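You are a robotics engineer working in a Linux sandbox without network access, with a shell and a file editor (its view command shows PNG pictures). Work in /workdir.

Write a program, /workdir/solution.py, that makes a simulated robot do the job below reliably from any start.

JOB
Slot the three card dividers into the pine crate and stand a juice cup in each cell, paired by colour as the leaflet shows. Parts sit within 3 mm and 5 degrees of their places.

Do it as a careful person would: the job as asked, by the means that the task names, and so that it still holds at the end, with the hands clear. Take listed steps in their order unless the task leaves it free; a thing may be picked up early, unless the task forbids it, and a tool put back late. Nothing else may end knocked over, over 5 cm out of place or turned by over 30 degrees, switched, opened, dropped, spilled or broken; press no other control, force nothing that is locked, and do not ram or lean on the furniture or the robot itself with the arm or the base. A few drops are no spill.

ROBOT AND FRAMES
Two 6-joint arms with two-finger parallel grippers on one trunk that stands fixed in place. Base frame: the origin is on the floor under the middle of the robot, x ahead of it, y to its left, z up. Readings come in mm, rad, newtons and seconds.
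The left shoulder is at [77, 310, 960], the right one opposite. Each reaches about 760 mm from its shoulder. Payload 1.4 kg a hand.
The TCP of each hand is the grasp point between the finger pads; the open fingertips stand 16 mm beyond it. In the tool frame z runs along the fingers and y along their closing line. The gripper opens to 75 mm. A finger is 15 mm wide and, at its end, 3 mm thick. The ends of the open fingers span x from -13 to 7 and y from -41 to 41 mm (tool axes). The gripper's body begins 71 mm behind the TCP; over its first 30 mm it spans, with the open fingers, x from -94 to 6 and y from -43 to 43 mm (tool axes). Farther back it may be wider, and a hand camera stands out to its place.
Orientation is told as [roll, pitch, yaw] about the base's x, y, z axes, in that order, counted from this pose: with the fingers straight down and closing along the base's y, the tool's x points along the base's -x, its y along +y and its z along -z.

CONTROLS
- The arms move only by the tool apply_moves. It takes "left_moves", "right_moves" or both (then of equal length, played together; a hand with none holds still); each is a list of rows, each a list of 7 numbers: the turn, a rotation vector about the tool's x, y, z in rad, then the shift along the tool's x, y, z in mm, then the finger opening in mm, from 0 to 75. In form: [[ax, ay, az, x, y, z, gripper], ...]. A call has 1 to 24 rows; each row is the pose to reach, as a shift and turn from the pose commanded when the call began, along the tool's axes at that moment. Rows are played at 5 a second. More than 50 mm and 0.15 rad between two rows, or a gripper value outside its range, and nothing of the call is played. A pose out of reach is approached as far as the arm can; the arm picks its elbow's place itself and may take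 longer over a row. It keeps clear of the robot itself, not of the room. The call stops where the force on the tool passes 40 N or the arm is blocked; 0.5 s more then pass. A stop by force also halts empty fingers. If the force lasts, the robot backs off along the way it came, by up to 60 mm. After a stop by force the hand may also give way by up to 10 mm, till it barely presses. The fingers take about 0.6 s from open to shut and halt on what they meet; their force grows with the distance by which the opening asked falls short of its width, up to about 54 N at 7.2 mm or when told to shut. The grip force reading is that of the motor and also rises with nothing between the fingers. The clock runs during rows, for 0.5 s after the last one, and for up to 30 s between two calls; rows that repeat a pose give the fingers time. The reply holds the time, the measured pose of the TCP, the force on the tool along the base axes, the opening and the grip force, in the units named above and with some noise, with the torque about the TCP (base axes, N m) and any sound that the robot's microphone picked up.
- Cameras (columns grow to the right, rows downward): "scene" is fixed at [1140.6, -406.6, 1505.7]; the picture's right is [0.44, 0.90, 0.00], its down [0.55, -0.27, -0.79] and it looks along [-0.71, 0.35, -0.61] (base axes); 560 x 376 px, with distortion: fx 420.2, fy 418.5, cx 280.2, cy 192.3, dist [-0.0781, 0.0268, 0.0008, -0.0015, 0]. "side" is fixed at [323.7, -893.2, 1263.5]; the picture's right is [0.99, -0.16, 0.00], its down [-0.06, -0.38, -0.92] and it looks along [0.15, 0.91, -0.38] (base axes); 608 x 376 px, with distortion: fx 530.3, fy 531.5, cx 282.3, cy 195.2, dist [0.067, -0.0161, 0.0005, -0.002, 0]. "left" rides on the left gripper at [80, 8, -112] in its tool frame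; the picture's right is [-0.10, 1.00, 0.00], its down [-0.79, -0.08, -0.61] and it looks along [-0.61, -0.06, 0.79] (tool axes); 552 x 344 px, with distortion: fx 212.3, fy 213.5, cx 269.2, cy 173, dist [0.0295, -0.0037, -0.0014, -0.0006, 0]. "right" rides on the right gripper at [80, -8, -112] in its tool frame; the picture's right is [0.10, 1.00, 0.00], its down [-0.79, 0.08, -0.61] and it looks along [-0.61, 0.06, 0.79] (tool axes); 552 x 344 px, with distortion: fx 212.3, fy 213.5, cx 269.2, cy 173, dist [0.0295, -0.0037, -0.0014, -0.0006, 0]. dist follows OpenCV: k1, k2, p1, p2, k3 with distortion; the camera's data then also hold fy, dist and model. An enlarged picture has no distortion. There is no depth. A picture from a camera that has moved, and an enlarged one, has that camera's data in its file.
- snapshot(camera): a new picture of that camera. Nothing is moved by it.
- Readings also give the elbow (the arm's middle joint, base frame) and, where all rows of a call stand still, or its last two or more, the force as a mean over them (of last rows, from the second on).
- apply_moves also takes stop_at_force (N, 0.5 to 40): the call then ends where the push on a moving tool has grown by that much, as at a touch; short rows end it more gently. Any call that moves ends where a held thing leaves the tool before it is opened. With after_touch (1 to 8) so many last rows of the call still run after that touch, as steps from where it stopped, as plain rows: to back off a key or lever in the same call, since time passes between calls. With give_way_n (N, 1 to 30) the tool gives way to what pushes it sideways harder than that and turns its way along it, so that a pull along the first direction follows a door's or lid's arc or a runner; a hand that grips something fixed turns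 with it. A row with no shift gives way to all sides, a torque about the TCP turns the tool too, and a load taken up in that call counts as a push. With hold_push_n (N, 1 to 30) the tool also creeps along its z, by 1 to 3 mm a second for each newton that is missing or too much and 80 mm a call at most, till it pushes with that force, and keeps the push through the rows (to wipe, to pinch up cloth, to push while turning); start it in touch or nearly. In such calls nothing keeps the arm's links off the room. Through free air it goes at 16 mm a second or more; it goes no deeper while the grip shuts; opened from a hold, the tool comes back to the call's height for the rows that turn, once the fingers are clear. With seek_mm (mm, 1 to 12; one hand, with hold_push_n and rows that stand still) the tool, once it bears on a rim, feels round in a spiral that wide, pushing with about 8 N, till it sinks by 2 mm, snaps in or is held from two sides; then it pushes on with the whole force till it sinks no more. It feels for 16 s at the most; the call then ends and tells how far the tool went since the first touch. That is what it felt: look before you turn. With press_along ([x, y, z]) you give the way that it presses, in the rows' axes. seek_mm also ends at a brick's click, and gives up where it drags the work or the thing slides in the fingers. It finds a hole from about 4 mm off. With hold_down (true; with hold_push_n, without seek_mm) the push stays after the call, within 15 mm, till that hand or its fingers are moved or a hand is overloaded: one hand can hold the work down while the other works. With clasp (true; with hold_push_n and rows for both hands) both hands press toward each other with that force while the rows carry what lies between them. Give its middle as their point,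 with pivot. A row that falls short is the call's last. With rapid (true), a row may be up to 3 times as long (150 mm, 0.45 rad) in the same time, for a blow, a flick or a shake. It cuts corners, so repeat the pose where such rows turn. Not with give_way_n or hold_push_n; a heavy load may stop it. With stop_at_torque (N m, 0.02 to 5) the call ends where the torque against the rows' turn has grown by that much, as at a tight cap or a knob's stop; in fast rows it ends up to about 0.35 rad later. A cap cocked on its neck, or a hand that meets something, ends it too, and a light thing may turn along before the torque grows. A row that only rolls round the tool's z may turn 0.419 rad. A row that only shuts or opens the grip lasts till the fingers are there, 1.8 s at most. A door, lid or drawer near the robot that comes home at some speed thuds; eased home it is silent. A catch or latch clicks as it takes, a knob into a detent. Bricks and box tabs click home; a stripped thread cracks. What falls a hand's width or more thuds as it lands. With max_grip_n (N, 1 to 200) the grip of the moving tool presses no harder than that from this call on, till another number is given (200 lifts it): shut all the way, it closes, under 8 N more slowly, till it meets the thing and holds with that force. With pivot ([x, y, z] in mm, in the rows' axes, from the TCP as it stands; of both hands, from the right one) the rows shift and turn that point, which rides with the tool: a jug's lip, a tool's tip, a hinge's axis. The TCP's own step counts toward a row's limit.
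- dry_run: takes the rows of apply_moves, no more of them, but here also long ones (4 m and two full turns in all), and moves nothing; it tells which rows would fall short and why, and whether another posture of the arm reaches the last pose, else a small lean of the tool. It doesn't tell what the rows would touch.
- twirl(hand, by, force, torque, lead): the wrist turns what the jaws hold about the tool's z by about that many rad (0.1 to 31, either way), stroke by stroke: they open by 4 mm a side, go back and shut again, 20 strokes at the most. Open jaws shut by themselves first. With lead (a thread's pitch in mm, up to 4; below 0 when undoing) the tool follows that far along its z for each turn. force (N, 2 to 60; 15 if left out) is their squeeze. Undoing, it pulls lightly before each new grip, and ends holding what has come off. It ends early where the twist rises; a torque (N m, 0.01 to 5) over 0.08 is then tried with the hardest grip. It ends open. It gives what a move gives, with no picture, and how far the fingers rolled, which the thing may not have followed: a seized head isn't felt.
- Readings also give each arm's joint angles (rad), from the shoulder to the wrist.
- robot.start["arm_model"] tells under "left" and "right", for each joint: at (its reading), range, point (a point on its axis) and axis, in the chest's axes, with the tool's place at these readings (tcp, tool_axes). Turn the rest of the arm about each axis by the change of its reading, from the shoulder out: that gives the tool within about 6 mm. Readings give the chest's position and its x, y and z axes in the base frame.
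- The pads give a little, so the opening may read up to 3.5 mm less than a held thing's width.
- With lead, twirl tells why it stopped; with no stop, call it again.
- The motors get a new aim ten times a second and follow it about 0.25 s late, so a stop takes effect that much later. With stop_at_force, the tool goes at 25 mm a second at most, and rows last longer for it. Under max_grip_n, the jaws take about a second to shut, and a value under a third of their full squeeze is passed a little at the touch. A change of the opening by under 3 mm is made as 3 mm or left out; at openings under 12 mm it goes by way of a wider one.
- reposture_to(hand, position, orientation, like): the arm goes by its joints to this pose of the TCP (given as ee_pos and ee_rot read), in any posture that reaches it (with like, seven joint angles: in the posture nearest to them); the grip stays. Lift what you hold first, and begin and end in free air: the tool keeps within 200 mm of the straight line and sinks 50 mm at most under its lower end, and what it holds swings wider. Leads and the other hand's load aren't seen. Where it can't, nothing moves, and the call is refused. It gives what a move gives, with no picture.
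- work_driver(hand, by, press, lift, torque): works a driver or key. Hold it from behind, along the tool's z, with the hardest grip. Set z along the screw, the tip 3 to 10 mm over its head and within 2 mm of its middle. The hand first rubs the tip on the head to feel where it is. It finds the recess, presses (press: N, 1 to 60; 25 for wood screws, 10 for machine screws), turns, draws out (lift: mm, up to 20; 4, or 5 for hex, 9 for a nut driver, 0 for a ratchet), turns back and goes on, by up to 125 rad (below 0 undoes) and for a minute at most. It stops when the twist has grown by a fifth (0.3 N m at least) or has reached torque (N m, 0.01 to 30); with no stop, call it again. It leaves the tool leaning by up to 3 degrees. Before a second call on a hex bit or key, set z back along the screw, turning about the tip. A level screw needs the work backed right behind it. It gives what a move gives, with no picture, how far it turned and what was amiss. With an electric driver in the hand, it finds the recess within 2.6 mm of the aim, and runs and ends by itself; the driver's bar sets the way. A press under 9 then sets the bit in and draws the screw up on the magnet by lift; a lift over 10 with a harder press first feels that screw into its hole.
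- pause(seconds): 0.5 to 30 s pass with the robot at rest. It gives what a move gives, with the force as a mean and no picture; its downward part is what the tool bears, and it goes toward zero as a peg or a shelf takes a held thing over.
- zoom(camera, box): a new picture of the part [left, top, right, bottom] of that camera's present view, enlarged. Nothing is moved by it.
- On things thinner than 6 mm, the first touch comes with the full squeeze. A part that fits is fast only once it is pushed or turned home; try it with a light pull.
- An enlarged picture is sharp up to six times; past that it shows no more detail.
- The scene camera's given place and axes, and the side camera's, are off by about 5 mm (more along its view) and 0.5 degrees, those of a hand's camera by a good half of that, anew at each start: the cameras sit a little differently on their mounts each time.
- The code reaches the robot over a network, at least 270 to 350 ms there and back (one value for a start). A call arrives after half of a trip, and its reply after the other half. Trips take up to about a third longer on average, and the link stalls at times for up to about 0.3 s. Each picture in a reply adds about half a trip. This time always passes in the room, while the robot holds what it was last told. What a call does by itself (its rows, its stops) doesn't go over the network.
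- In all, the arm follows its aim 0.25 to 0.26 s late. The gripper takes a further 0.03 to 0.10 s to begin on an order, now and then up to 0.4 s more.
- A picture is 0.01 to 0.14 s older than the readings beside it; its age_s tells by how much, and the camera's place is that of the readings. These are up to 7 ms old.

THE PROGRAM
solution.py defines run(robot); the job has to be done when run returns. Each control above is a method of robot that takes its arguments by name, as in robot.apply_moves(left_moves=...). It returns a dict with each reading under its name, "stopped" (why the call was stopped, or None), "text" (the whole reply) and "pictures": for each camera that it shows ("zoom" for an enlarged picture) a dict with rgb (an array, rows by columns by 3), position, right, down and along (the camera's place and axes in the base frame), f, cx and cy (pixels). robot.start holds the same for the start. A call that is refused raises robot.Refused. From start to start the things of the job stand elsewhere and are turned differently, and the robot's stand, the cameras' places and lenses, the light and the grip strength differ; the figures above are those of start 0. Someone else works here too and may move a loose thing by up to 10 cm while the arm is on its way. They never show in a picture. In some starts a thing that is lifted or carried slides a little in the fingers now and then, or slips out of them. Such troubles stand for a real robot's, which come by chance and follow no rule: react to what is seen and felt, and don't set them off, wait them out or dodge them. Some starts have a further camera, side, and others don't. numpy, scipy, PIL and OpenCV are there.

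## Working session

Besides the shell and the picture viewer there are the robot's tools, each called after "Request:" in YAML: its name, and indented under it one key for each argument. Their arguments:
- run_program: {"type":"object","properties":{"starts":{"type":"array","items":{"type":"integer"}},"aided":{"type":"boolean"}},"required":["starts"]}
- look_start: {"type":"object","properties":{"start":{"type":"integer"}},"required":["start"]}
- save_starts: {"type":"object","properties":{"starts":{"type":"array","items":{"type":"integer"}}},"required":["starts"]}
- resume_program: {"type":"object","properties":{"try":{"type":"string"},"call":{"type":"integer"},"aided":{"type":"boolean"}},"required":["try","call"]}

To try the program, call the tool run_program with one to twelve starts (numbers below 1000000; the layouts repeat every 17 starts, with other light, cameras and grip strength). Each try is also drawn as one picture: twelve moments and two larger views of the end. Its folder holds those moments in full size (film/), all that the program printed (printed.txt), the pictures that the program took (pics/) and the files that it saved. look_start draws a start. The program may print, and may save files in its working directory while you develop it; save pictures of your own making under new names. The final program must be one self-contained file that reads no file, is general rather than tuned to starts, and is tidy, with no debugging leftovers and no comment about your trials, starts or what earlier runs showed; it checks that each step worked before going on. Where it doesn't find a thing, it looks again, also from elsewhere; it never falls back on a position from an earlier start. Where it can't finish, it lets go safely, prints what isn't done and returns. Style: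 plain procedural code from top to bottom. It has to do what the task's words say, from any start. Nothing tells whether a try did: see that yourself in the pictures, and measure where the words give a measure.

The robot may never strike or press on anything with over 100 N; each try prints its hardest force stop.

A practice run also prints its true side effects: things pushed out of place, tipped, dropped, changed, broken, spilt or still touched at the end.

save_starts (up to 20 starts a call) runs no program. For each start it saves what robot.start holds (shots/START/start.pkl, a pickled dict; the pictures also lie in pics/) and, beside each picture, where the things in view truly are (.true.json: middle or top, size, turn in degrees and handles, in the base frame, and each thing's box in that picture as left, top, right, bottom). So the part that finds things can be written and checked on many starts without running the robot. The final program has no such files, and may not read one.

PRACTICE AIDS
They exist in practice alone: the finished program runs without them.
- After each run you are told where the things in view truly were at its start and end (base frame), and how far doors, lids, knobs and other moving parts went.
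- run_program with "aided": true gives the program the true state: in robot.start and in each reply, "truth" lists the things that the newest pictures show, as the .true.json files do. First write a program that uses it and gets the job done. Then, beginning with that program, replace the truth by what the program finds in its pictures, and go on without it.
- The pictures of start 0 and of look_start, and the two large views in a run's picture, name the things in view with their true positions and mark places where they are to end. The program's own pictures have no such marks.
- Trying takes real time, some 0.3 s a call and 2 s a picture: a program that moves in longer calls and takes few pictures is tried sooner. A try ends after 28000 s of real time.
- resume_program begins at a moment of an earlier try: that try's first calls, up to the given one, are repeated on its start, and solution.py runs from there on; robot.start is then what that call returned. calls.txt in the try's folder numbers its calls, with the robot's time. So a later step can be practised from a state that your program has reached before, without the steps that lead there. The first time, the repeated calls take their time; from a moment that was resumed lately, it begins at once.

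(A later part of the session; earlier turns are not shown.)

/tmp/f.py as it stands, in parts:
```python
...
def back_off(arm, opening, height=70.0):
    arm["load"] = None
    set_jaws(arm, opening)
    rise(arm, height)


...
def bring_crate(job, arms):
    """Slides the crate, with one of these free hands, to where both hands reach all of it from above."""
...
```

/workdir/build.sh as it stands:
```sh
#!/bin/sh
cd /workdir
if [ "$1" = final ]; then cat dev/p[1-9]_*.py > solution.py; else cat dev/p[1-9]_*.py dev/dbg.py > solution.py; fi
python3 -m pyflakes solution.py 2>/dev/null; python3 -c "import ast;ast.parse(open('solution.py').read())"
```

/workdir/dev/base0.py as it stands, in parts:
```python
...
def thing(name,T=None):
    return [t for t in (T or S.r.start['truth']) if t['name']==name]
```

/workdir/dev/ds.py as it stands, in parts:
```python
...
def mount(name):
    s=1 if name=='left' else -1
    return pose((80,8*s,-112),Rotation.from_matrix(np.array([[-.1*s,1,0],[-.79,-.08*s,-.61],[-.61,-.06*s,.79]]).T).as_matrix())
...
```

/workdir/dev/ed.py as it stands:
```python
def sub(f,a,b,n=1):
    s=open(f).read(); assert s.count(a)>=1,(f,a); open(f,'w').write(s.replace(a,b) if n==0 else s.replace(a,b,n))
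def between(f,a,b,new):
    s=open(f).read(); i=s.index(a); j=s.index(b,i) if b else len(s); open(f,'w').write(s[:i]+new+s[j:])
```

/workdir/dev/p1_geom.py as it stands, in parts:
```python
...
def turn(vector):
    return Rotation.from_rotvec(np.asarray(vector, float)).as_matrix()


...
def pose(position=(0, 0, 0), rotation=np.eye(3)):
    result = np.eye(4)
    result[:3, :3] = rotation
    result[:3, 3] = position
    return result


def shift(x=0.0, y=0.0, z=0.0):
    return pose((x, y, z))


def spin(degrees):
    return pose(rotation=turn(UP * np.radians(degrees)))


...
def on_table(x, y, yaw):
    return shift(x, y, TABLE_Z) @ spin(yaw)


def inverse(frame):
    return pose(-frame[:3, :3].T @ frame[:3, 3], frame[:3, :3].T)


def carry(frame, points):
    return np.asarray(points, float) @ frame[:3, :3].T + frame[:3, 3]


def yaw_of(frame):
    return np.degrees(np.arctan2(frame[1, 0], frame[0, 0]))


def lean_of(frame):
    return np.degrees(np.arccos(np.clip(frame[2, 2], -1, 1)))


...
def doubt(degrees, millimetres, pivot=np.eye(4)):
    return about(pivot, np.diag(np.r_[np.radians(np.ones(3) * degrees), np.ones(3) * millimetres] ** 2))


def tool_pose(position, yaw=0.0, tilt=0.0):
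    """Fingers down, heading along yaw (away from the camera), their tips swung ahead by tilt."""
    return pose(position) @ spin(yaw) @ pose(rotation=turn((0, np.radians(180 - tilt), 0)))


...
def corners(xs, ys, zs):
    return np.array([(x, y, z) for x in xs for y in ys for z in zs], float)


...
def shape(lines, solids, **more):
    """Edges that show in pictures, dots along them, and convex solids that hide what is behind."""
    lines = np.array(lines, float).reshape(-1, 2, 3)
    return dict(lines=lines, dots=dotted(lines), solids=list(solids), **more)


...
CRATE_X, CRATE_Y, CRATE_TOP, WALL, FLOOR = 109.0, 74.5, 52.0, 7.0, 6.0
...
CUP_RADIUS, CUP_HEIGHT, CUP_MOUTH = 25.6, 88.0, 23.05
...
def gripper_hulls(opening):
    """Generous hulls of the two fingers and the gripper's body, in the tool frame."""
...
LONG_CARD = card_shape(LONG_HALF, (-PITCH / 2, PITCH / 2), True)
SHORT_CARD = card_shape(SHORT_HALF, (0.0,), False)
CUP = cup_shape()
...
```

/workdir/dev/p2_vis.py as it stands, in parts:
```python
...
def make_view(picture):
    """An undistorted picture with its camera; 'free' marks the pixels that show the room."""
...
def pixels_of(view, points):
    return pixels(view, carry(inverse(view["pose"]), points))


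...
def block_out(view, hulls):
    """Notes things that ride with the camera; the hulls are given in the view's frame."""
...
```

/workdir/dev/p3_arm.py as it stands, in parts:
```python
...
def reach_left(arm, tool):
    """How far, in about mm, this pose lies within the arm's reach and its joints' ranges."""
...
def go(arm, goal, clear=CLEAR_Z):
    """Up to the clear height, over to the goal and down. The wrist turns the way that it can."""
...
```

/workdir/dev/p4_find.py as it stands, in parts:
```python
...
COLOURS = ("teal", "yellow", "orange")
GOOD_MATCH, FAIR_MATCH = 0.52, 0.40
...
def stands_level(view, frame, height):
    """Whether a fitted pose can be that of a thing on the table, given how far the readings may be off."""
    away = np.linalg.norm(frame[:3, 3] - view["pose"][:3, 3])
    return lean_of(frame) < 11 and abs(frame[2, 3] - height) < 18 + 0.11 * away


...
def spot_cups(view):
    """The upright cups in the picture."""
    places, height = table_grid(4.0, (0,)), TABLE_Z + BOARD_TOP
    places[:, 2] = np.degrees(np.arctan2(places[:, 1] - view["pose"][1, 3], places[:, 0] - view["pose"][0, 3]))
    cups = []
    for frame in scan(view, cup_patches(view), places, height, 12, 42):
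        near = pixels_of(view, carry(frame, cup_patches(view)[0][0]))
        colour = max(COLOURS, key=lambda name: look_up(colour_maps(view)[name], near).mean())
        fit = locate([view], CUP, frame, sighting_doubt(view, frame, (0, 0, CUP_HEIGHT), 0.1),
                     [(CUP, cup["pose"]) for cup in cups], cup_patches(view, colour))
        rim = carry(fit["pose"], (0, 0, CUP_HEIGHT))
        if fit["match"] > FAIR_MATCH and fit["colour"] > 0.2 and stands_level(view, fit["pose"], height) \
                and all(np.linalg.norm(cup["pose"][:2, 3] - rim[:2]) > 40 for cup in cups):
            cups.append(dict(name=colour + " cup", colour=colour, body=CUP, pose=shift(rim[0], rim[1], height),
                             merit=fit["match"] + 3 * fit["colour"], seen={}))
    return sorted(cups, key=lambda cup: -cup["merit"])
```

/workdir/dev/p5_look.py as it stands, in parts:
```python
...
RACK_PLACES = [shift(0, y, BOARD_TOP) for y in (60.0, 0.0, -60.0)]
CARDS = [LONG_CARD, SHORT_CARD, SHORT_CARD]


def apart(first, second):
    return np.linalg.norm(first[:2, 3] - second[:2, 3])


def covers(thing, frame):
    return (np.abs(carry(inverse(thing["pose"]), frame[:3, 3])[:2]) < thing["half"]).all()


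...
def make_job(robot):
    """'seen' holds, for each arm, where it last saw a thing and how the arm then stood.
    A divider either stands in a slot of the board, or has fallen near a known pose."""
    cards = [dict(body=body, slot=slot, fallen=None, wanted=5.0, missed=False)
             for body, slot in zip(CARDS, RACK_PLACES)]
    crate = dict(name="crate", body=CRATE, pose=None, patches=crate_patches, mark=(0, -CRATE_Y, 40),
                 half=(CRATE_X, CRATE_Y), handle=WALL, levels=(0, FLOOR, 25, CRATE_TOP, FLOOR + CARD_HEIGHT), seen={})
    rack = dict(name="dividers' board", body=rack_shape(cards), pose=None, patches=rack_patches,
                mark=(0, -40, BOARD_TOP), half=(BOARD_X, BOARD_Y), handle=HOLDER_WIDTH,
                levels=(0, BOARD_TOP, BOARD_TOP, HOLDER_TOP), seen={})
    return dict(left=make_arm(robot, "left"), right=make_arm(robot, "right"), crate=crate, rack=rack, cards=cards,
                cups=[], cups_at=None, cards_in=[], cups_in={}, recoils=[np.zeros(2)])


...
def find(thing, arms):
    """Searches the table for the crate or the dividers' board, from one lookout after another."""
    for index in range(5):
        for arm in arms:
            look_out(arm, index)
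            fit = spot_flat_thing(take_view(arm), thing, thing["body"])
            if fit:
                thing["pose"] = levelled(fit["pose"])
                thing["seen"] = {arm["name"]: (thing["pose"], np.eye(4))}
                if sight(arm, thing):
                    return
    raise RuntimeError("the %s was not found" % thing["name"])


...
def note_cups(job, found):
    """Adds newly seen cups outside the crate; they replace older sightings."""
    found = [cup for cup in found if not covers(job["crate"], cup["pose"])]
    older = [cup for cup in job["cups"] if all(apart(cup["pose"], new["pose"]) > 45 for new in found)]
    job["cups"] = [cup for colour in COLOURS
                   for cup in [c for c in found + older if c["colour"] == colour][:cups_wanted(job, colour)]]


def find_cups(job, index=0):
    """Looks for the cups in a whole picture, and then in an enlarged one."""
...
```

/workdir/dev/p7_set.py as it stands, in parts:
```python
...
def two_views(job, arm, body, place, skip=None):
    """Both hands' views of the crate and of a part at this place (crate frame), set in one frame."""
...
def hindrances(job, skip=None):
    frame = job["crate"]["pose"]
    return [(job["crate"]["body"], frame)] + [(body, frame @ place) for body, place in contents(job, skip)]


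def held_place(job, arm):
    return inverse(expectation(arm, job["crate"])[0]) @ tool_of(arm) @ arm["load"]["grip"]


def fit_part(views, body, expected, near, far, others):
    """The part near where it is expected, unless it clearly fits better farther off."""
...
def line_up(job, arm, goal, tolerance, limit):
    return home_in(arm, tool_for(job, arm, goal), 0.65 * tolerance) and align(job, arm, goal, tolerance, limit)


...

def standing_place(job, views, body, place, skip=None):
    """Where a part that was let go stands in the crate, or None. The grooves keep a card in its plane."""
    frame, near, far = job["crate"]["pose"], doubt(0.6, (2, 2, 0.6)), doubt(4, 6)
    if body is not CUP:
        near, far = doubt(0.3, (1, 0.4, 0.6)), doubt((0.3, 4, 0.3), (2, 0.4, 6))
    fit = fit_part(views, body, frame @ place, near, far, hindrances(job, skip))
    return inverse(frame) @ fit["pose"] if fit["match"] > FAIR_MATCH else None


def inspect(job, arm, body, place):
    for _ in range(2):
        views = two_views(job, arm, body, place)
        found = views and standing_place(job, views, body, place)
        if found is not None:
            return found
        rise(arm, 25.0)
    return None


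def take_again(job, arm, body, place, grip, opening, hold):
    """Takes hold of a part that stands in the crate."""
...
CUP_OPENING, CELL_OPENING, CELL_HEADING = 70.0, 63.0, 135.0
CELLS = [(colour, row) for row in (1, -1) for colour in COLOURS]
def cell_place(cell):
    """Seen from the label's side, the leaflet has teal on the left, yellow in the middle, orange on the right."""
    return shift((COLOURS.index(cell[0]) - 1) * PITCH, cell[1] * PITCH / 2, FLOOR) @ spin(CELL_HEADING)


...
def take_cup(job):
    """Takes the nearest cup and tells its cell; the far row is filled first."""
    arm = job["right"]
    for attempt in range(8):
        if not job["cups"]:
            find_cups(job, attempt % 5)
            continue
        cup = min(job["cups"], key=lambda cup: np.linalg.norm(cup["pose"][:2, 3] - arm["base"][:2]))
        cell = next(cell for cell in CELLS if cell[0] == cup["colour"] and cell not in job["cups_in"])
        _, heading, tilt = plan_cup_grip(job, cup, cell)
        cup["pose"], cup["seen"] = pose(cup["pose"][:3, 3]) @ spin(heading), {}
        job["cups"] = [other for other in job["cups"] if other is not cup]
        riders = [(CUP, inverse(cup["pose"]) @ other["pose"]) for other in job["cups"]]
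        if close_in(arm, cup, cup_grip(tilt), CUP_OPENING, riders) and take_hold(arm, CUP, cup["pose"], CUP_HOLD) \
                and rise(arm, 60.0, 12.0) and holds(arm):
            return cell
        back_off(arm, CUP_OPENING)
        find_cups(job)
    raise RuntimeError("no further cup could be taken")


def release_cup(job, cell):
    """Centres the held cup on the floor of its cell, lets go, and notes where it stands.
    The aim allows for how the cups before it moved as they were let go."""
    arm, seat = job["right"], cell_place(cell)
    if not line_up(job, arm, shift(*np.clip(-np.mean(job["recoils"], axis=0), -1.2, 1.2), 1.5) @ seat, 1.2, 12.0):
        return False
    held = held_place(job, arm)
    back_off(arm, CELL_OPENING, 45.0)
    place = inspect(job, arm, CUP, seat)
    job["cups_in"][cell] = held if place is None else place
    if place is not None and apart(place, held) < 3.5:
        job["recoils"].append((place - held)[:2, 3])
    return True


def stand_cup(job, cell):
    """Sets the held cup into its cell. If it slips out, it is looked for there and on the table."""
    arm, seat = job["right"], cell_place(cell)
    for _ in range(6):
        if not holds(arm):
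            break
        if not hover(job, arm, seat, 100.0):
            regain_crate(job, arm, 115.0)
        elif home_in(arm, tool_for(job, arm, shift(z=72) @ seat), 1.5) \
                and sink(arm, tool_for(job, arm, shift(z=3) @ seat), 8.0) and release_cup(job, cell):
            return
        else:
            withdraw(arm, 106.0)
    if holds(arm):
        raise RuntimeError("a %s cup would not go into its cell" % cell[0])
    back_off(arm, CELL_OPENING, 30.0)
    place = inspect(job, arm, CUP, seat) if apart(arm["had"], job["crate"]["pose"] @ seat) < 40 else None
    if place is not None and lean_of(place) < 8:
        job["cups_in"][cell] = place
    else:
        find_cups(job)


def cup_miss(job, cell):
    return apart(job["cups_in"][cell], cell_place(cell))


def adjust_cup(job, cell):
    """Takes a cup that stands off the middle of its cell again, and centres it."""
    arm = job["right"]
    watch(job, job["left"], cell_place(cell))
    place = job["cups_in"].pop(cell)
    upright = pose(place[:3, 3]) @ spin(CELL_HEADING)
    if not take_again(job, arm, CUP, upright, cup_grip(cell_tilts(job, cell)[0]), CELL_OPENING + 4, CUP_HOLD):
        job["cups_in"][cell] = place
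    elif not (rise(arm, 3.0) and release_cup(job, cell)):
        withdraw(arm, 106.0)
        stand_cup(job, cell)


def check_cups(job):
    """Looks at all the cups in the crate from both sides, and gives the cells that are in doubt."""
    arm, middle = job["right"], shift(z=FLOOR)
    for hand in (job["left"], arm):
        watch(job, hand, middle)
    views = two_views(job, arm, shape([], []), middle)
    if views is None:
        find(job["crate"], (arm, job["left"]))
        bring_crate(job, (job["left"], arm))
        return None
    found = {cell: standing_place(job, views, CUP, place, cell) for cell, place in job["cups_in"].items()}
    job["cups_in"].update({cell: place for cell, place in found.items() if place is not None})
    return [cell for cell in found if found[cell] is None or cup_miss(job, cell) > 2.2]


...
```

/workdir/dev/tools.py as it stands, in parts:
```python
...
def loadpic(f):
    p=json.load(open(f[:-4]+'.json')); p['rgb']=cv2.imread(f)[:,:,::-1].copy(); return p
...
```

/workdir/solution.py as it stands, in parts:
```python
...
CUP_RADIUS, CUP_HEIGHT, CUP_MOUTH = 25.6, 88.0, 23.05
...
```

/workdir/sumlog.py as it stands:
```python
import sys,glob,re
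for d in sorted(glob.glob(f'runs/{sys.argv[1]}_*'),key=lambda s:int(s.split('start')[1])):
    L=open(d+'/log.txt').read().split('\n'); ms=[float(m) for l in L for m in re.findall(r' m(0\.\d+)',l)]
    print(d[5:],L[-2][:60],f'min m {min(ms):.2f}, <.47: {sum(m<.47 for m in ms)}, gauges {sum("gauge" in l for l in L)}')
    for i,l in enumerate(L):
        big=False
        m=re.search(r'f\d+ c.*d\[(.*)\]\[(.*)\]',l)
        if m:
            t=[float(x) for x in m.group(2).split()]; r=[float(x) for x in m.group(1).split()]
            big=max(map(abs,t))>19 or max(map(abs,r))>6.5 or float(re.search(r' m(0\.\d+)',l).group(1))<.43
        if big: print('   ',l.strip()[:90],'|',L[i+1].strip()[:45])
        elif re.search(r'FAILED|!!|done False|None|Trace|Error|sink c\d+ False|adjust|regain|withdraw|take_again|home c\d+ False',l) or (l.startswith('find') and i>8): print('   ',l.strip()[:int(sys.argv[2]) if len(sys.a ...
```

```bash
cd /workdir/dev && python3 - <<'E'
from ed import *
sub('p4_find.py','''        rim = carry(fit["pose"], (0, 0, CUP_HEIGHT))
        if fit["match"] > FAIR_MATCH and fit["colour"] > 0.2 and stands_level(view, fit["pose"], height) \\''','''        rim, merit = carry(fit["pose"], (0, 0, CUP_HEIGHT)), fit["match"] + 3 * fit["colour"]
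        if fit["match"] > FAIR_MATCH and merit > 1.28 and stands_level(view, fit["pose"], height) \\''')
sub('p4_find.py','''merit=fit["match"] + 3 * fit["colour"], seen={}))''','''merit=merit, seen={}))''')
sub('p5_look.py','''cups_in={}, recoils=[np.zeros(2)])''','''cups_in={}, recoils={colour: [np.zeros(2)] for colour in COLOURS})''')
between('p7_set.py','def standing_place(','def inspect(','''def standing_place(job, views, body, place, skip=None):
    """Where a part that was let go stands in the crate, or None. The grooves keep a card in its plane.
    A cup stands right under its rim, which shows best."""
    frame, rim = job["crate"]["pose"], shift(z=CUP_HEIGHT)
    near, far = doubt(0.7, (2, 2, 0.7), rim), doubt(4, 6)
    if body is not CUP:
        near, far = doubt(0.3, (1, 0.4, 0.6)), doubt((0.3, 4, 0.3), (2, 0.4, 6))
    fit = fit_part(views, body, frame @ place, near, far, hindrances(job, skip))
    found = inverse(frame) @ fit["pose"]
    if fit["match"] < FAIR_MATCH or (body is CUP and lean_of(found) > 8):
        return None
    return shift(*(found @ rim)[:2, 3], FLOOR) @ spin(yaw_of(place)) if body is CUP else found


''')
between('p7_set.py','def release_cup(','def stand_cup(','''def release_cup(job, cell):
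    """Centres the held cup on the floor of its cell, lets go, and notes where it stands.
    The aim allows for how cups have moved as they were let go in that part of the crate."""
    arm, seat, recoils = job["right"], cell_place(cell), job["recoils"][cell[0]]
    if not line_up(job, arm, shift(*np.clip(-np.mean(recoils, axis=0), -1.2, 1.2), 1.5) @ seat, 1.2, 12.0):
        return False
    held = held_place(job, arm)
    back_off(arm, CELL_OPENING, 45.0)
    place = inspect(job, arm, CUP, seat)
    job["cups_in"][cell] = held if place is None else place
    if place is not None and apart(place, held) < 3.5:
        recoils.append((place - held)[:2, 3])
    return True


''')
sub('p7_set.py','if place is not None and lean_of(place) < 8:','if place is not None:')
sub('p7_set.py','''    upright = pose(place[:3, 3]) @ spin(CELL_HEADING)
    if not take_again(job, arm, CUP, upright, cup_grip''','''    if not take_again(job, arm, CUP, place, cup_grip''')
between('p7_set.py','def check_cups(',None,'''def check_cups(job, limit):
    """Both hands look down on all the cups in the crate. Gives the cells that are in doubt."""
    arm, crate = job["right"], job["crate"]
    for hand in (arm, job["left"]):
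        hand["jaws"] = 75.0
        go(hand, tool_pose(crate["pose"][:3, 3] + (-35, 125 * hand["side"], 225), -15 * hand["side"]), 960.0)
    views = two_views(job, arm, shape([], []), np.eye(4))
    if views is None:
        find(crate, (arm, job["left"]))
        bring_crate(job, (job["left"], arm))
        return None
    found = {cell: standing_place(job, views, CUP, place, cell) for cell, place in job["cups_in"].items()}
    job["cups_in"].update({cell: place for cell, place in found.items() if place is not None})
    return [cell for cell in found if found[cell] is None or cup_miss(job, cell) > limit]


def stand_cups(job):
    limits = [2.2, 2.3, 2.5, 2.8]
    for _ in range(len(CELLS) + 10):
        if len(job["cups_in"]) < len(CELLS):
            cell = take_cup(job)
            stand_cup(job, cell)
            for _ in range(2):
                if cell in job["cups_in"] and cup_miss(job, cell) > 1.9:
                    adjust_cup(job, cell)
            continue
        doubtful = check_cups(job, limits.pop(0))
        if doubtful == []:
            return
        if not limits:
            break
        for cell in doubtful or ():
            adjust_cup(job, cell)
    raise RuntimeError("not all cups were seen to stand in the middle of their cells")
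''')
sub('p9_run.py','''    find_cups(job)
    bring_crate''','''    for index in range(LOOKOUTS):
        if len(job["cups"]) < 4:
            find_cups(job, index)
    bring_crate''')
sub('p5_look.py','for index in range(5):','for index in range(LOOKOUTS):')
sub('p7_set.py','attempt % 5','attempt % LOOKOUTS')
sub('p5_look.py','CARDS = [LONG_CARD, SHORT_CARD, SHORT_CARD]\n','CARDS = [LONG_CARD, SHORT_CARD, SHORT_CARD]\nLOOKOUTS = 5\n')
E
cat > t_x.py <<'E'
from tools import *
from ds import mount
for side,name in ((1,'left'),(-1,'right')):
  for sl in (-5,0,5):
    arm=dict(base=np.array([60.,300*side,960]),slant=turn((0,np.radians(sl),0)),lift=0)
    out=[]
    for x in (295,340,375):
        for y in (-35,0,50):
            t=tool_pose((x-35,y+125*side,965),-15*side); out.append(round(reach_left(arm,t)))
    print(name,sl,out)
  v=dict(pose=tool_pose((340-35,125*side,965),-15*side)@mount(name),focal=np.array([212,213.]),centre=np.array([269,173.]))
  print(np.round(pixels_of(v,carry(on_table(340,0,-90),corners((-109,109),(-75,75),(0,52))))).T, pixels_of(v,carry(on_table(340,0,-90),corners((-95,95),(60,),(94,)))).round().T)
# false positives over all cup-finding pictures
from multiprocessing import Pool
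def V(f):
    v=make_view(loadpic(f)); tool=v['pose']@inverse(mount('right')); block_out(v,[carry(tool,h) for h in gripper_hulls(75)]); return v
for d in sorted(glob.glob('/workdir/runs/01[67]_*')):
    s=int(d.split('start')[1]); T={}
    for f in glob.glob(f'/workdir/shots/{s%17}/pics/*.true.json'):
        T.update({tuple(t['centre'][:2]):1 for t in json.load(open(f))['things'] if t['name']=='juice cup'})
    T=np.array(list(T)); fs=sorted(glob.glob(d+'/pics/*.png'),key=lambda f:int(os.path.basename(f).split('_')[0])); out=[]
    for i,f in enumerate(fs):
        if i>4 and (f.endswith('right.png') or fs[i-1].endswith('right.png')):
            c=[k for k in spot_cups(V(f)) if not (abs(k['pose'][0,3]-345)<85 and abs(k['pose'][1,3])<125)]
            out.append(str(len(c))+''.join(f"!{k['pose'][:2,3]}{k['merit']:.2f}" for k in c if np.linalg.norm(T-k['pose'][:2,3],axis=1).min()>60))
    print(s,' '.join(out))
E
python3 t_x.py
```

```text
left -5 [26, 33, 39, 11, 21, 30, -8, 5, 18]
left 0 [54, 58, 61, 42, 50, 56, 27, 37, 47]
left 5 [81, 84, 83, 73, 78, 82, 62, 69, 76]
[[248. 245. 282. 284. 125. 105. 180. 171.]
 [ 53.  60. 142. 158. 107. 120. 175. 193.]] [[273. 163.]
 [169. 202.]]
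right -5 [37, 33, 22, 28, 21, 5, 15, 5, -15]
right 0 [61, 58, 51, 55, 50, 38, 45, 37, 22]
right 5 [84, 84, 80, 82, 78, 70, 75, 69, 57]
[[413. 433. 358. 367. 290. 293. 256. 254.]
 [107. 120. 175. 193.  53.  60. 142. 158.]] [[375. 265.]
 [202. 169.]]
0 6 6
1 4 0 2 2![ 550.85 -346.66]1.44
13 3 0
14 5 6 4 0 5 0
2 5 5 5 5
3 5 0
4 6 6 6 6
6 4 6 4 5
7 4 4 3 5
8 5 5 5 5
17 6 6 6 6 3 3
18 2 0 4 2 1 2 4 2 5 0 1
19 2 5 4 5 0 0 1 1
20 2 0 5 5 0 2 5 0 2
21 5 6 5 6
22 5 5 5 5 0 0 1 1
23 5 6 4 6
24 5 5 4 5 0 0 1 1
25 5 5 5 5 0 0 1 1
26 4 0 4 4 5 6 1 1
27 4 0 4 6
33 5 5 4 5 2![430.54 -62.07]1.43![434.01  13.69]1.29 1
```

```bash
cd /workdir/dev && python3 - <<'E'
from ed import *
sub('p7_set.py','''(-35, 125 * hand["side"], 225), -15 * hand["side"]), 960.0)''','''(-10, 125 * hand["side"], 240), -15 * hand["side"], 10), 960.0)''')
sub('p5_look.py','''def covers(thing, frame):
    return (np.abs(carry(inverse(thing["pose"]), frame[:3, 3])[:2]) < thing["half"]).all()''','''def covers(thing, frame, margin=0.0):
    return (np.abs(carry(inverse(thing["pose"]), frame[:3, 3])[:2]) - margin < thing["half"]).all()''')
sub('p5_look.py','covers(job["crate"], cup["pose"])','covers(job["crate"], cup["pose"], CUP_RADIUS - 4)')
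sub('t_x.py','(x-35,y+125*side,965),-15*side)','(x-10,y+125*side,980),-15*side,10)')
sub('t_x.py','(340-35,125*side,965),-15*side)','(340-10,125*side,980),-15*side,10)')
between('t_x.py','# false',None,'')
E
python3 t_x.py; cd ..; ./build.sh final; python3 lint.py solution.py | grep -v shadows; ./build.sh
```

```text
left -5 [52, 59, 64, 42, 51, 60, 27, 39, 50]
left 0 [82, 86, 89, 75, 82, 88, 64, 74, 82]
left 5 [112, 114, 108, 103, 114, 117, 81, 96, 112]
[[234. 230. 275. 276. 102.  82. 171. 162.]
 [ -7.   1. 100. 117.  61.  76. 137. 155.]] [[265. 154.]
 [128. 164.]]
right -5 [63, 59, 48, 58, 51, 36, 48, 39, 20]
right 0 [89, 86, 79, 87, 82, 71, 80, 74, 57]
right 5 [114, 114, 110, 116, 114, 96, 108, 96, 74]
[[436. 456. 367. 376. 304. 308. 263. 262.]
 [ 61.  76. 137. 155.  -7.   1. 100. 117.]] [[384. 273.]
 [164. 128.]]
unused top: ['run']
long lines: [] lines 1895
```

Request:
run_program:
  starts: [28,29,30,31,32,44,36,40,35,37,43,50]

```text
start 28: the program ran to its end; ended at 1047 s after 636 calls; force stops 0; side effects: none; picture: runs/018_start28/film.png
truly, at the start (base frame, mm): pine cup crate middle [573.0, -88.0, 766.0], turned -131.0 degrees; long divider middle [659.0, 264.0, 777.0], turned -102.0 degrees; short divider middle [542.0, 289.0, 777.0], turned -102.0 degrees; short divider middle [601.0, 276.0, 777.0], turned -102.0 degrees; juice cup middle [438.0, -453.0, 790.0], turned -111.0 degrees; juice cup middle [389.0, -339.0, 790.0], turned -111.0 degrees; juice cup middle [518.0, -484.0, 790.0], turned -111.0 degrees; juice cup middle [469.0, -371.0, 790.0], turned -111.0 degrees; juice cup middle [357.0, -421.0, 790.0], turned -111.0 degrees; juice cup middle [550.0, -402.0, 790.0], turned -111.0 degrees; cup board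 middle [454.0, -412.0, 743.0], turned -111.0 degrees; divider board middle [601.0, 276.0, 751.0], turned -102.0 degrees
truly, at the end (base frame, mm): pine cup crate middle [353.0, -10.0, 766.0], turned -91.0 degrees; long divider middle [353.0, -10.0, 777.0], turned 89.0 degrees; short divider middle [354.0, 25.0, 777.0], turned 179.0 degrees; short divider middle [352.0, -44.0, 777.0], turned -1.0 degrees; juice cup middle [319.0, 60.0, 790.0], turned -45.0 degrees; juice cup middle [388.0, 59.0, 790.0], turned -62.0 degrees; juice cup middle [317.0, -10.0, 790.0], turned -46.0 degrees; juice cup middle [389.0, -10.0, 790.0], turned -59.0 degrees; juice cup middle [386.0, -79.0, 790.0], turned -45.0 degrees; juice cup middle [318.0, -77.0, 790.0], turned -56.0 degrees; divider board middle [595.0, 286.0, 751.0], turned -102.0 degrees; cup board middle [454.0, -412.0, 743.0], turned -111.0 degrees

start 29: the program ran to its end; ended at 1017 s after 628 calls; force stops 0; side effects: none; picture: runs/018_start29/film.png
truly, at the start (base frame, mm): pine cup crate middle [579.0, 40.0, 766.0], turned -102.0 degrees; long divider middle [622.0, 284.0, 777.0], turned -125.0 degrees; short divider middle [524.0, 352.0, 777.0], turned -125.0 degrees; short divider middle [573.0, 318.0, 777.0], turned -125.0 degrees; juice cup middle [449.0, -413.0, 790.0], turned -104.0 degrees; juice cup middle [386.0, -307.0, 790.0], turned -104.0 degrees; juice cup middle [532.0, -434.0, 790.0], turned -104.0 degrees; juice cup middle [470.0, -328.0, 790.0], turned -104.0 degrees; juice cup middle [365.0, -393.0, 790.0], turned -104.0 degrees; juice cup middle [553.0, -348.0, 790.0], turned -104.0 degrees; cup board middle [459.0, -371.0, 743.0], turned -104.0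 degrees
truly, at the end (base frame, mm): pine cup crate middle [342.0, 8.0, 766.0], turned -90.0 degrees; long divider middle [342.0, 9.0, 777.0], turned 90.0 degrees; short divider middle [341.0, 43.0, 777.0], turned 180.0 degrees; short divider middle [342.0, -26.0, 777.0], turned -180.0 degrees; juice cup middle [306.0, 77.0, 790.0], turned -34.0 degrees; juice cup middle [376.0, 77.0, 790.0], turned -57.0 degrees; juice cup middle [307.0, 10.0, 790.0], turned -41.0 degrees; juice cup middle [376.0, 8.0, 790.0], turned -54.0 degrees; juice cup middle [377.0, -59.0, 790.0], turned -38.0 degrees; juice cup middle [307.0, -60.0, 790.0], turned -56.0 degrees; cup board middle [459.0, -371.0, 743.0], turned -104.0 degrees; divider board middle [567.0, 317.0, 751.0], turned -125.0 degrees

start 30: the program ran to its end; ended at 1025 s after 606 calls; force stops 0; side effects: none; picture: runs/018_start30/film.png
truly, at the start (base frame, mm): pine cup crate middle [552.0, 188.0, 766.0], turned -86.0 degrees; long divider middle [516.0, 471.0, 777.0], turned -90.0 degrees; short divider middle [396.0, 471.0, 777.0], turned -90.0 degrees; short divider middle [456.0, 471.0, 777.0], turned -90.0 degrees; juice cup middle [553.0, -266.0, 790.0], turned -79.0 degrees; juice cup middle [452.0, -196.0, 790.0], turned -79.0 degrees; juice cup middle [638.0, -250.0, 790.0], turned -79.0 degrees; juice cup middle [537.0, -180.0, 790.0], turned -79.0 degrees; juice cup middle [469.0, -283.0, 790.0], turned -79.0 degrees; juice cup middle [621.0, -164.0, 790.0], turned -79.0 degrees; divider board middle [456.0, 471.0, 751.0], turned -90.0 degrees; cup board middle [545.0, -223.0, 743.0], turned -79.0 degrees
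truly, at the end (base frame, mm): pine cup crate middle [351.0, 15.0, 766.0], turned -85.0 degrees; long divider middle [352.0, 14.0, 777.0], turned 95.0 degrees; short divider middle [348.0, 49.0, 777.0], turned -175.0 degrees; short divider middle [354.0, -20.0, 777.0], turned -175.0 degrees; juice cup middle [311.0, 79.0, 790.0], turned -30.0 degrees; juice cup middle [380.0, 86.0, 790.0], turned -41.0 degrees; juice cup middle [317.0, 12.0, 790.0], turned -44.0 degrees; juice cup middle [387.0, 17.0, 790.0], turned -41.0 degrees; juice cup middle [393.0, -52.0, 790.0], turned -27.0 degrees; juice cup middle [323.0, -60.0, 790.0], turned -42.0 degrees; cup board middle [545.0, -223.0, 743.0], turned -79.0 degrees; divider board middle [460.0, 471.0, 751.0], turned -90.0 degrees

start 31: the program ran to its end; ended at 1342 s after 819 calls; force stops 0; side effects: none; picture: runs/018_start31/film.png
truly, at the start (base frame, mm): pine cup crate middle [532.0, -113.0, 766.0], turned -100.0 degrees; long divider middle [642.0, 283.0, 777.0], turned -99.0 degrees; short divider middle [523.0, 302.0, 777.0], turned -99.0 degrees; short divider middle [582.0, 292.0, 777.0], turned -99.0 degrees; juice cup middle [442.0, -438.0, 790.0], turned -103.0 degrees; juice cup middle [378.0, -333.0, 790.0], turned -103.0 degrees; juice cup middle [526.0, -458.0, 790.0], turned -103.0 degrees; juice cup middle [462.0, -353.0, 790.0], turned -103.0 degrees; juice cup middle [358.0, -419.0, 790.0], turned -103.0 degrees; juice cup middle [545.0, -372.0, 790.0], turned -103.0 degrees; cup board middle [452.0, -395.0, 743.0], turned -103.0 degrees
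truly, at the end (base frame, mm): pine cup crate middle [345.0, 0.0, 766.0], turned -88.0 degrees; long divider middle [346.0, 0.0, 777.0], turned 92.0 degrees; short divider middle [344.0, 34.0, 777.0], turned 1.0 degrees; short divider middle [347.0, -34.0, 777.0], turned 2.0 degrees; juice cup middle [310.0, 68.0, 790.0], turned -38.0 degrees; juice cup middle [379.0, 69.0, 790.0], turned -52.0 degrees; juice cup middle [312.0, -2.0, 790.0], turned -31.0 degrees; juice cup middle [381.0, 1.0, 790.0], turned -49.0 degrees; juice cup middle [382.0, -69.0, 790.0], turned -36.0 degrees; juice cup middle [313.0, -69.0, 790.0], turned -49.0 degrees; divider board middle [575.0, 294.0, 751.0], turned -99.0 degrees; cup board middle [452.0, -395.0, 743.0], turned -103.0 degrees

start 32: the program ran to its end; ended at 1007 s after 635 calls; force stops 0; side effects: none; picture: runs/018_start32/film.png
truly, at the start (base frame, mm): pine cup crate middle [568.0, 177.0, 766.0], turned -89.0 degrees; long divider middle [547.0, 477.0, 777.0], turned -76.0 degrees; short divider middle [430.0, 449.0, 777.0], turned -76.0 degrees; short divider middle [489.0, 463.0, 777.0], turned -76.0 degrees; juice cup middle [527.0, -290.0, 790.0], turned -103.0 degrees; juice cup middle [464.0, -184.0, 790.0], turned -103.0 degrees; juice cup middle [611.0, -310.0, 790.0], turned -103.0 degrees; juice cup middle [548.0, -204.0, 790.0], turned -103.0 degrees; juice cup middle [443.0, -270.0, 790.0], turned -103.0 degrees; juice cup middle [631.0, -224.0, 790.0], turned -103.0 degrees; divider board middle [489.0, 463.0, 751.0], turned -76.0 degrees; cup board middle [537.0, -247.0, 743.0], turned -103.0 degrees
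truly, at the end (base frame, mm): pine cup crate middle [350.0, -4.0, 766.0], turned -90.0 degrees; long divider middle [350.0, -4.0, 777.0], turned 89.0 degrees; short divider middle [351.0, 31.0, 777.0], turned -1.0 degrees; short divider middle [350.0, -38.0, 777.0], turned 0.0 degrees; juice cup middle [317.0, 65.0, 790.0], turned -61.0 degrees; juice cup middle [385.0, 65.0, 790.0], turned -74.0 degrees; juice cup middle [317.0, -4.0, 790.0], turned -58.0 degrees; juice cup middle [385.0, -3.0, 790.0], turned -70.0 degrees; juice cup middle [384.0, -73.0, 790.0], turned -64.0 degrees; juice cup middle [315.0, -72.0, 790.0], turned -65.0 degrees; cup board middle [537.0, -247.0, 743.0], turned -103.0 degrees; divider board middle [477.0, 460.0, 751.0], turned -76.0 degrees

start 44: the program ran to its end; ended at 1074 s after 647 calls; force stops 0; side effects: none; picture: runs/018_start44/film.png
truly, at the start (base frame, mm): pine cup crate middle [537.0, 145.0, 766.0], turned -72.0 degrees; long divider middle [479.0, 514.0, 777.0], turned -74.0 degrees; short divider middle [363.0, 482.0, 777.0], turned -74.0 degrees; short divider middle [421.0, 498.0, 777.0], turned -74.0 degrees; juice cup middle [547.0, -200.0, 790.0], turned -89.0 degrees; juice cup middle [460.0, -114.0, 790.0], turned -89.0 degrees; juice cup middle [633.0, -199.0, 790.0], turned -89.0 degrees; juice cup middle [546.0, -112.0, 790.0], turned -89.0 degrees; juice cup middle [461.0, -202.0, 790.0], turned -89.0 degrees; juice cup middle [632.0, -111.0, 790.0], turned -89.0 degrees; divider board middle [421.0, 498.0, 751.0], turned -74.0 degrees
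truly, at the end (base frame, mm): pine cup crate middle [320.0, -1.0, 766.0], turned -87.0 degrees; long divider middle [321.0, -2.0, 777.0], turned 93.0 degrees; short divider middle [319.0, 33.0, 777.0], turned -177.0 degrees; short divider middle [323.0, -35.0, 777.0], turned -177.0 degrees; juice cup middle [283.0, 67.0, 790.0], turned -52.0 degrees; juice cup middle [351.0, 69.0, 790.0], turned -65.0 degrees; juice cup middle [356.0, 1.0, 790.0], turned -51.0 degrees; juice cup middle [286.0, -4.0, 790.0], turned -61.0 degrees; juice cup middle [359.0, -67.0, 790.0], turned -55.0 degrees; juice cup middle [289.0, -74.0, 790.0], turned -58.0 degrees; cup board middle [547.0, -156.0, 743.0], turned -89.0 degrees; divider board middle [414.0, 495.0, 751.0], turned -75.0 degrees

start 36: the program ran to its end; ended at 1106 s after 681 calls; force stops 0; side effects: none; picture: runs/018_start36/film.png
truly, at the start (base frame, mm): pine cup crate middle [544.0, -25.0, 766.0], turned -106.0 degrees; long divider middle [638.0, 305.0, 777.0], turned -107.0 degrees; short divider middle [523.0, 340.0, 777.0], turned -107.0 degrees; short divider middle [581.0, 323.0, 777.0], turned -107.0 degrees; juice cup middle [460.0, -432.0, 790.0], turned -109.0 degrees; juice cup middle [407.0, -321.0, 790.0], turned -109.0 degrees; juice cup middle [542.0, -460.0, 790.0], turned -109.0 degrees; juice cup middle [489.0, -349.0, 790.0], turned -109.0 degrees; juice cup middle [379.0, -404.0, 790.0], turned -109.0 degrees; juice cup middle [570.0, -376.0, 790.0], turned -109.0 degrees; divider board middle [581.0, 323.0, 751.0], turned -107.0 degrees; cup board middle [475.0, -390.0, 743.0], turned -109.0 degrees
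truly, at the end (base frame, mm): pine cup crate middle [356.0, -6.0, 766.0], turned -89.0 degrees; long divider middle [356.0, -7.0, 777.0], turned 91.0 degrees; short divider middle [355.0, 28.0, 777.0], turned -179.0 degrees; short divider middle [356.0, -41.0, 777.0], turned -179.0 degrees; juice cup middle [320.0, 62.0, 790.0], turned -47.0 degrees; juice cup middle [389.0, 62.0, 790.0], turned -60.0 degrees; juice cup middle [322.0, -8.0, 790.0], turned -45.0 degrees; juice cup middle [390.0, -6.0, 790.0], turned -57.0 degrees; juice cup middle [392.0, -74.0, 790.0], turned -46.0 degrees; juice cup middle [325.0, -76.0, 790.0], turned -55.0 degrees; divider board middle [581.0, 298.0, 751.0], turned -108.0 degrees; cup board middle [475.0, -390.0, 743.0], turned -109.0 degrees

start 40: the program ran to its end; ended at 1051 s after 651 calls; force stops 0; side effects: none; picture: runs/018_start40/film.png
truly, at the start (base frame, mm): pine cup crate middle [577.0, -134.0, 766.0], turned -101.0 degrees; long divider middle [633.0, 231.0, 777.0], turned -93.0 degrees; short divider middle [513.0, 236.0, 777.0], turned -93.0 degrees; short divider middle [573.0, 234.0, 777.0], turned -93.0 degrees; juice cup middle [449.0, -458.0, 790.0], turned -106.0 degrees; juice cup middle [391.0, -349.0, 790.0], turned -106.0 degrees; juice cup middle [532.0, -482.0, 790.0], turned -106.0 degrees; juice cup middle [473.0, -373.0, 790.0], turned -106.0 degrees; juice cup middle [366.0, -434.0, 790.0], turned -106.0 degrees; juice cup middle [556.0, -397.0, 790.0], turned -106.0 degrees; cup board middle [461.0, -415.0, 743.0], turned -106.0 degrees; divider board middle [573.0, 234.0, 751.0], turned -93.0 degrees
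truly, at the end (base frame, mm): pine cup crate middle [344.0, -1.0, 766.0], turned -87.0 degrees; long divider middle [345.0, -1.0, 777.0], turned -87.0 degrees; short divider middle [343.0, 33.0, 777.0], turned 3.0 degrees; short divider middle [346.0, -35.0, 777.0], turned 3.0 degrees; juice cup middle [306.0, 65.0, 790.0], turned -39.0 degrees; juice cup middle [377.0, 69.0, 790.0], turned -52.0 degrees; juice cup middle [311.0, -3.0, 790.0], turned -40.0 degrees; juice cup middle [379.0, 0.0, 790.0], turned -50.0 degrees; juice cup middle [384.0, -68.0, 790.0], turned -37.0 degrees; juice cup middle [313.0, -71.0, 790.0], turned -49.0 degrees; divider board middle [567.0, 246.0, 751.0], turned -94.0 degrees; cup board middle [461.0, -415.0, 743.0], turned -106.0 degrees

start 35: the program ran to its end; ended at 984 s after 586 calls; force stops 0; side effects: none; picture: runs/018_start35/film.png
truly, at the start (base frame, mm): pine cup crate middle [526.0, 204.0, 766.0], turned -62.0 degrees; long divider middle [474.0, 473.0, 777.0], turned -72.0 degrees; short divider middle [359.0, 436.0, 777.0], turned -72.0 degrees; short divider middle [416.0, 454.0, 777.0], turned -72.0 degrees; juice cup middle [577.0, -231.0, 790.0], turned -87.0 degrees; juice cup middle [487.0, -148.0, 790.0], turned -87.0 degrees; juice cup middle [663.0, -227.0, 790.0], turned -87.0 degrees; juice cup middle [573.0, -143.0, 790.0], turned -87.0 degrees; juice cup middle [491.0, -236.0, 790.0], turned -87.0 degrees; juice cup middle [658.0, -139.0, 790.0], turned -87.0 degrees; divider board middle [416.0, 454.0, 751.0], turned -72.0 degrees
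truly, at the end (base frame, mm): pine cup crate middle [331.0, 19.0, 766.0], turned -90.0 degrees; long divider middle [332.0, 19.0, 777.0], turned -90.0 degrees; short divider middle [332.0, 54.0, 777.0], turned 0.0 degrees; short divider middle [333.0, -15.0, 777.0], turned 1.0 degrees; juice cup middle [297.0, 88.0, 790.0], turned -48.0 degrees; juice cup middle [366.0, 89.0, 790.0], turned -60.0 degrees; juice cup middle [298.0, 20.0, 790.0], turned -52.0 degrees; juice cup middle [366.0, 20.0, 790.0], turned -58.0 degrees; juice cup middle [366.0, -49.0, 790.0], turned -49.0 degrees; juice cup middle [298.0, -51.0, 790.0], turned -53.0 degrees; cup board middle [575.0, -187.0, 743.0], turned -87.0 degrees; divider board middle [419.0, 455.0, 751.0], turned -71.0 degrees

start 37: the program ran to its end; ended at 1309 s after 794 calls; force stops 0; side effects: none; picture: runs/018_start37/film.png
truly, at the start (base frame, mm): pine cup crate middle [512.0, 209.0, 766.0], turned -50.0 degrees; long divider middle [447.0, 532.0, 777.0], turned -68.0 degrees; short divider middle [336.0, 487.0, 777.0], turned -68.0 degrees; short divider middle [392.0, 510.0, 777.0], turned -68.0 degrees; juice cup middle [587.0, -208.0, 790.0], turned -82.0 degrees; juice cup middle [490.0, -132.0, 790.0], turned -82.0 degrees; juice cup middle [673.0, -196.0, 790.0], turned -82.0 degrees; juice cup middle [575.0, -121.0, 790.0], turned -82.0 degrees; juice cup middle [502.0, -219.0, 790.0], turned -82.0 degrees; juice cup middle [661.0, -109.0, 790.0], turned -82.0 degrees; divider board middle [392.0, 510.0, 751.0], turned -68.0 degrees
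truly, at the end (base frame, mm): pine cup crate middle [336.0, 15.0, 766.0], turned -85.0 degrees; long divider middle [336.0, 14.0, 777.0], turned -85.0 degrees; short divider middle [333.0, 49.0, 777.0], turned -175.0 degrees; short divider middle [338.0, -20.0, 777.0], turned -175.0 degrees; juice cup middle [297.0, 80.0, 790.0], turned -40.0 degrees; juice cup middle [364.0, 87.0, 790.0], turned -53.0 degrees; juice cup middle [302.0, 10.0, 790.0], turned -37.0 degrees; juice cup middle [371.0, 18.0, 790.0], turned -50.0 degrees; juice cup middle [375.0, -52.0, 790.0], turned -41.0 degrees; juice cup middle [307.0, -56.0, 790.0], turned -56.0 degrees; cup board middle [581.0, -164.0, 743.0], turned -82.0 degrees; divider board middle [390.0, 509.0, 751.0], turned -69.0 degrees; cup crate leaflet middle [752.0, 238.0, 873.0], turned -77.0 degrees

start 43: the program ran to its end; ended at 890 s after 518 calls; force stops 0; side effects: none; picture: runs/018_start43/film.png
truly, at the start (base frame, mm): pine cup crate middle [514.0, 232.0, 766.0], turned -74.0 degrees; long divider middle [479.0, 541.0, 777.0], turned -64.0 degrees; short divider middle [371.0, 489.0, 777.0], turned -64.0 degrees; short divider middle [425.0, 515.0, 777.0], turned -64.0 degrees; juice cup middle [586.0, -191.0, 790.0], turned -78.0 degrees; juice cup middle [483.0, -123.0, 790.0], turned -78.0 degrees; juice cup middle [670.0, -172.0, 790.0], turned -78.0 degrees; juice cup middle [567.0, -105.0, 790.0], turned -78.0 degrees; juice cup middle [502.0, -209.0, 790.0], turned -78.0 degrees; juice cup middle [651.0, -86.0, 790.0], turned -78.0 degrees; divider board middle [425.0, 515.0, 751.0], turned -64.0 degrees
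truly, at the end (base frame, mm): pine cup crate middle [316.0, 11.0, 766.0], turned -90.0 degrees; long divider middle [317.0, 11.0, 777.0], turned -90.0 degrees; short divider middle [317.0, 46.0, 777.0], turned 0.0 degrees; short divider middle [317.0, -23.0, 777.0], turned 0.0 degrees; juice cup middle [281.0, 81.0, 790.0], turned -44.0 degrees; juice cup middle [350.0, 81.0, 790.0], turned -54.0 degrees; juice cup middle [282.0, 12.0, 790.0], turned -46.0 degrees; juice cup middle [351.0, 10.0, 790.0], turned -57.0 degrees; juice cup middle [351.0, -59.0, 790.0], turned -43.0 degrees; juice cup middle [282.0, -57.0, 790.0], turned -35.0 degrees; cup board middle [577.0, -148.0, 743.0], turned -78.0 degrees

start 50: the program ran to its end; ended at 1037 s after 642 calls; force stops 0; side effects: none; picture: runs/018_start50/film.png
truly, at the start (base frame, mm): pine cup crate middle [561.0, -102.0, 766.0], turned -75.0 degrees; long divider middle [670.0, 279.0, 777.0], turned -81.0 degrees; short divider middle [551.0, 260.0, 777.0], turned -81.0 degrees; short divider middle [610.0, 269.0, 777.0], turned -81.0 degrees; juice cup middle [449.0, -448.0, 790.0], turned -104.0 degrees; juice cup middle [387.0, -341.0, 790.0], turned -104.0 degrees; juice cup middle [532.0, -469.0, 790.0], turned -104.0 degrees; juice cup middle [471.0, -363.0, 790.0], turned -104.0 degrees; juice cup middle [366.0, -427.0, 790.0], turned -104.0 degrees; juice cup middle [554.0, -384.0, 790.0], turned -104.0 degrees; cup board middle [460.0, -405.0, 743.0], turned -104.0 degrees
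truly, at the end (base frame, mm): pine cup crate middle [357.0, -13.0, 766.0], turned -89.0 degrees; long divider middle [357.0, -13.0, 777.0], turned -89.0 degrees; short divider middle [357.0, 22.0, 777.0], turned 1.0 degrees; short divider middle [358.0, -47.0, 777.0], turned 1.0 degrees; juice cup middle [322.0, 56.0, 790.0], turned -38.0 degrees; juice cup middle [391.0, 56.0, 790.0], turned -53.0 degrees; juice cup middle [323.0, -13.0, 790.0], turned -39.0 degrees; juice cup middle [391.0, -12.0, 790.0], turned -51.0 degrees; juice cup middle [393.0, -81.0, 790.0], turned -36.0 degrees; juice cup middle [324.0, -84.0, 790.0], turned -49.0 degrees; cup board middle [460.0, -405.0, 743.0], turned -104.0 degrees; divider board middle [601.0, 284.0, 751.0], turned -81.0 degrees
```

```bash
cd /workdir; cat > dev/truth018.txt <<'E'
28 353 -10 -91 319 60 388 59 317 -10 389 -10 386 -79 318 -77
29 342 8 -90 306 77 376 77 307 10 376 8 377 -59 307 -60
30 351 15 -85 311 79 380 86 317 12 387 17 393 -52 323 -60
31 345 0 -88 310 68 379 69 312 -2 381 1 382 -69 313 -69
32 350 -4 -90 317 65 385 65 317 -4 385 -3 384 -73 315 -72
44 320 -1 -87 283 67 351 69 356 1 286 -4 359 -67 289 -74
36 356 -6 -89 320 62 389 62 322 -8 390 -6 392 -74 325 -76
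40 344 -1 -87 306 65 377 69 311 -3 379 0 384 -68 313 -71
35 331 19 -90 297 88 366 89 298 20 366 20 366 -49 298 -51
37 336 15 -85 297 80 364 87 302 10 371 18 375 -52 307 -56
43 316 11 -90 281 81 350 81 282 12 351 10 351 -59 282 -57
50 357 -13 -89 322 56 391 56 323 -13 391 -12 393 -81 324 -84
E
python3 dev/s_true.py 018 | head -14; python3 sumlog.py 018 110 | grep -vE 'take_again|^    f[0-9]|find c[0-9][0-9] crate'
```

```text
28 true [ 0.8  0.9  1.6  1.6  1.6  0.7] rel-t [ 0.9 -0.0] [ 0.4  0.4] chk-t [ 0.6  0.2] [ 0.4  0.3]
29 true [ 1.5  0.5  2.1  0.5  1.1  2.1] rel-t [ 0.6  0.1] [ 0.5  0.4] chk-t [ 0.5  0.2] [ 0.3  0.4]
30 true [ 1.8  1.0  0.4  1.9  3.3  2.1] rel-t [-1.0 -0.5] [ 0.5  0.5] chk-t [-1.0 -0.5] [ 0.3  0.4]
31 true [ 1.9  2.3  1.7  1.5  1.2  1.3] rel-t [ 0.2 -0.7] [ 0.3  0.4] chk-t [-0.3 -0.6] [ 0.4  0.8]
32 true [ 1.5  0.5  1.5  1.1  1.1  0.5] rel-t [ 0.3 -0.2] [ 0.3  0.3] chk-t [ 0.3  0.1] [ 0.3  0.3]
44 true [ 1.4  0.7  1.3  1.6  2.3  1.4] rel-t [-0.4 -0.4] [ 0.7  0.5] chk-t [-0.7 -0.6] [ 0.5  0.5]
36 true [ 0.5  1.6  1.5  0.8  2.3  0.5] rel-t [-0.2 -0.3] [ 0.5  0.4] chk-t [-0.3  0.0] [ 0.4  0.4]
40 true [ 1.1  2.3  1.5  1.0  0.7  1.9] rel-t [-0.1 -0.6] [ 0.2  0.4] chk-t [-0.1 -0.7] [ 0.3  0.3]
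35 true [ 0.5  1.1  1.8  1.1  1.8  1.1] rel-t [-0.0 -1.1] [ 0.6  0.4] chk-t [-0.1 -0.9] [ 0.4  0.4]
37 true [ 1.6  0.4  2.0  0.6  1.0  1.9] rel-t [-0.3  0.1] [ 0.4  0.5] chk-t [-0.4  0.4] [ 0.4  0.5]
43 true [ 1.1  1.1  1.1  1.1  1.1  1.1] rel-t [ 0.7 -0.6] [ 0.3  0.5] chk-t [ 0.5 -0.2] [ 0.2  0.5]
50 true [ 0.9  0.9  0.8  0.6  1.4  0.5] rel-t [ 0.4 -0.1] [ 0.5  0.3] chk-t [ 0.1 -0.0] [ 0.3  0.4]
truth [ 0.10  0.41] [ 1.02  0.87]
0 rel [ 0.10 -0.36] [ 0.69  0.55] chk [-0.08 -0.22] [ 0.60  0.62] avg [ 0.62  0.56] r-c [ 0.17 -0.14] [ 0.37  0.34]
018_start28 end t=2151 calls 636 fits 194 min m 0.55, <.47: 0, gauges 39
018_start29 end t=2139 calls 628 fits 181 min m 0.61, <.47: 0, gauges 35
    withdraw c100 85.0 holds True
018_start30 end t=2183 calls 606 fits 181 min m 0.23, <.47: 1, gauges 37
    sight right yellow cup FAILED (639,-249,746 y4.6) tool(634,-250,860 h4 t35) slant[ 4.  -0.1 -0. ] lift-4.0
018_start31 end t=2688 calls 819 fits 266 min m 0.43, <.47: 7, gauges 49
    adjust_cup c667 [('yellow', -1)] t=2327
    adjust_cup c720 [('yellow', -1)] t=2454
    adjust_cup c774 [('yellow', -1)] t=2584
018_start32 end t=2068 calls 635 fits 172 min m 0.57, <.47: 0, gauges 32
018_start35 end t=2148 calls 586 fits 184 min m 0.45, <.47: 3, gauges 34
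    withdraw c73 85.0 holds True
    adjust_cup c554 [('orange', -1)] t=2054
018_start36 end t=2347 calls 681 fits 213 min m 0.48, <.47: 0, gauges 43
    adjust_cup c632 [('orange', -1)] t=2223
018_start37 end t=2629 calls 794 fits 258 min m 0.54, <.47: 0, gauges 46
    !! STOP 102 stopped in row 19 (left hand): the held thing left the tool; the comma [334.8, 118.9, 900.4] [243.
    regain_crate c102 [] t=409
    withdraw c102 105.0 holds False
    withdraw c129 100.0 holds True
    !! STOP 130 stopped in row 21 (left hand): the held thing left the tool; the comma [339.0, 172.1, 892.2] [264.
    withdraw c153 100.0 holds True
    adjust_cup c348 [('teal', 1)] t=1331
    sink c509 False miss[ 3.4  0.4 38.9] F[-4.5 -1.1 -1.2]
    adjust_cup c573 [('orange', -1)] t=2010
    adjust_cup c688 [('orange', -1)] t=2363
    adjust_cup c746 [('yellow', -1)] t=2519
018_start40 end t=2123 calls 651 fits 194 min m 0.49, <.47: 0, gauges 36
    adjust_cup c315 [('orange', 1)] t=1102
018_start43 end t=1929 calls 518 fits 164 min m 0.55, <.47: 0, gauges 32
018_start44 end t=2303 calls 647 fits 190 min m 0.42, <.47: 8, gauges 37
    adjust_cup c455 [('yellow', 1)] t=1640
018_start50 end t=2130 calls 642 fits 188 min m 0.58, <.47: 0, gauges 37
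```

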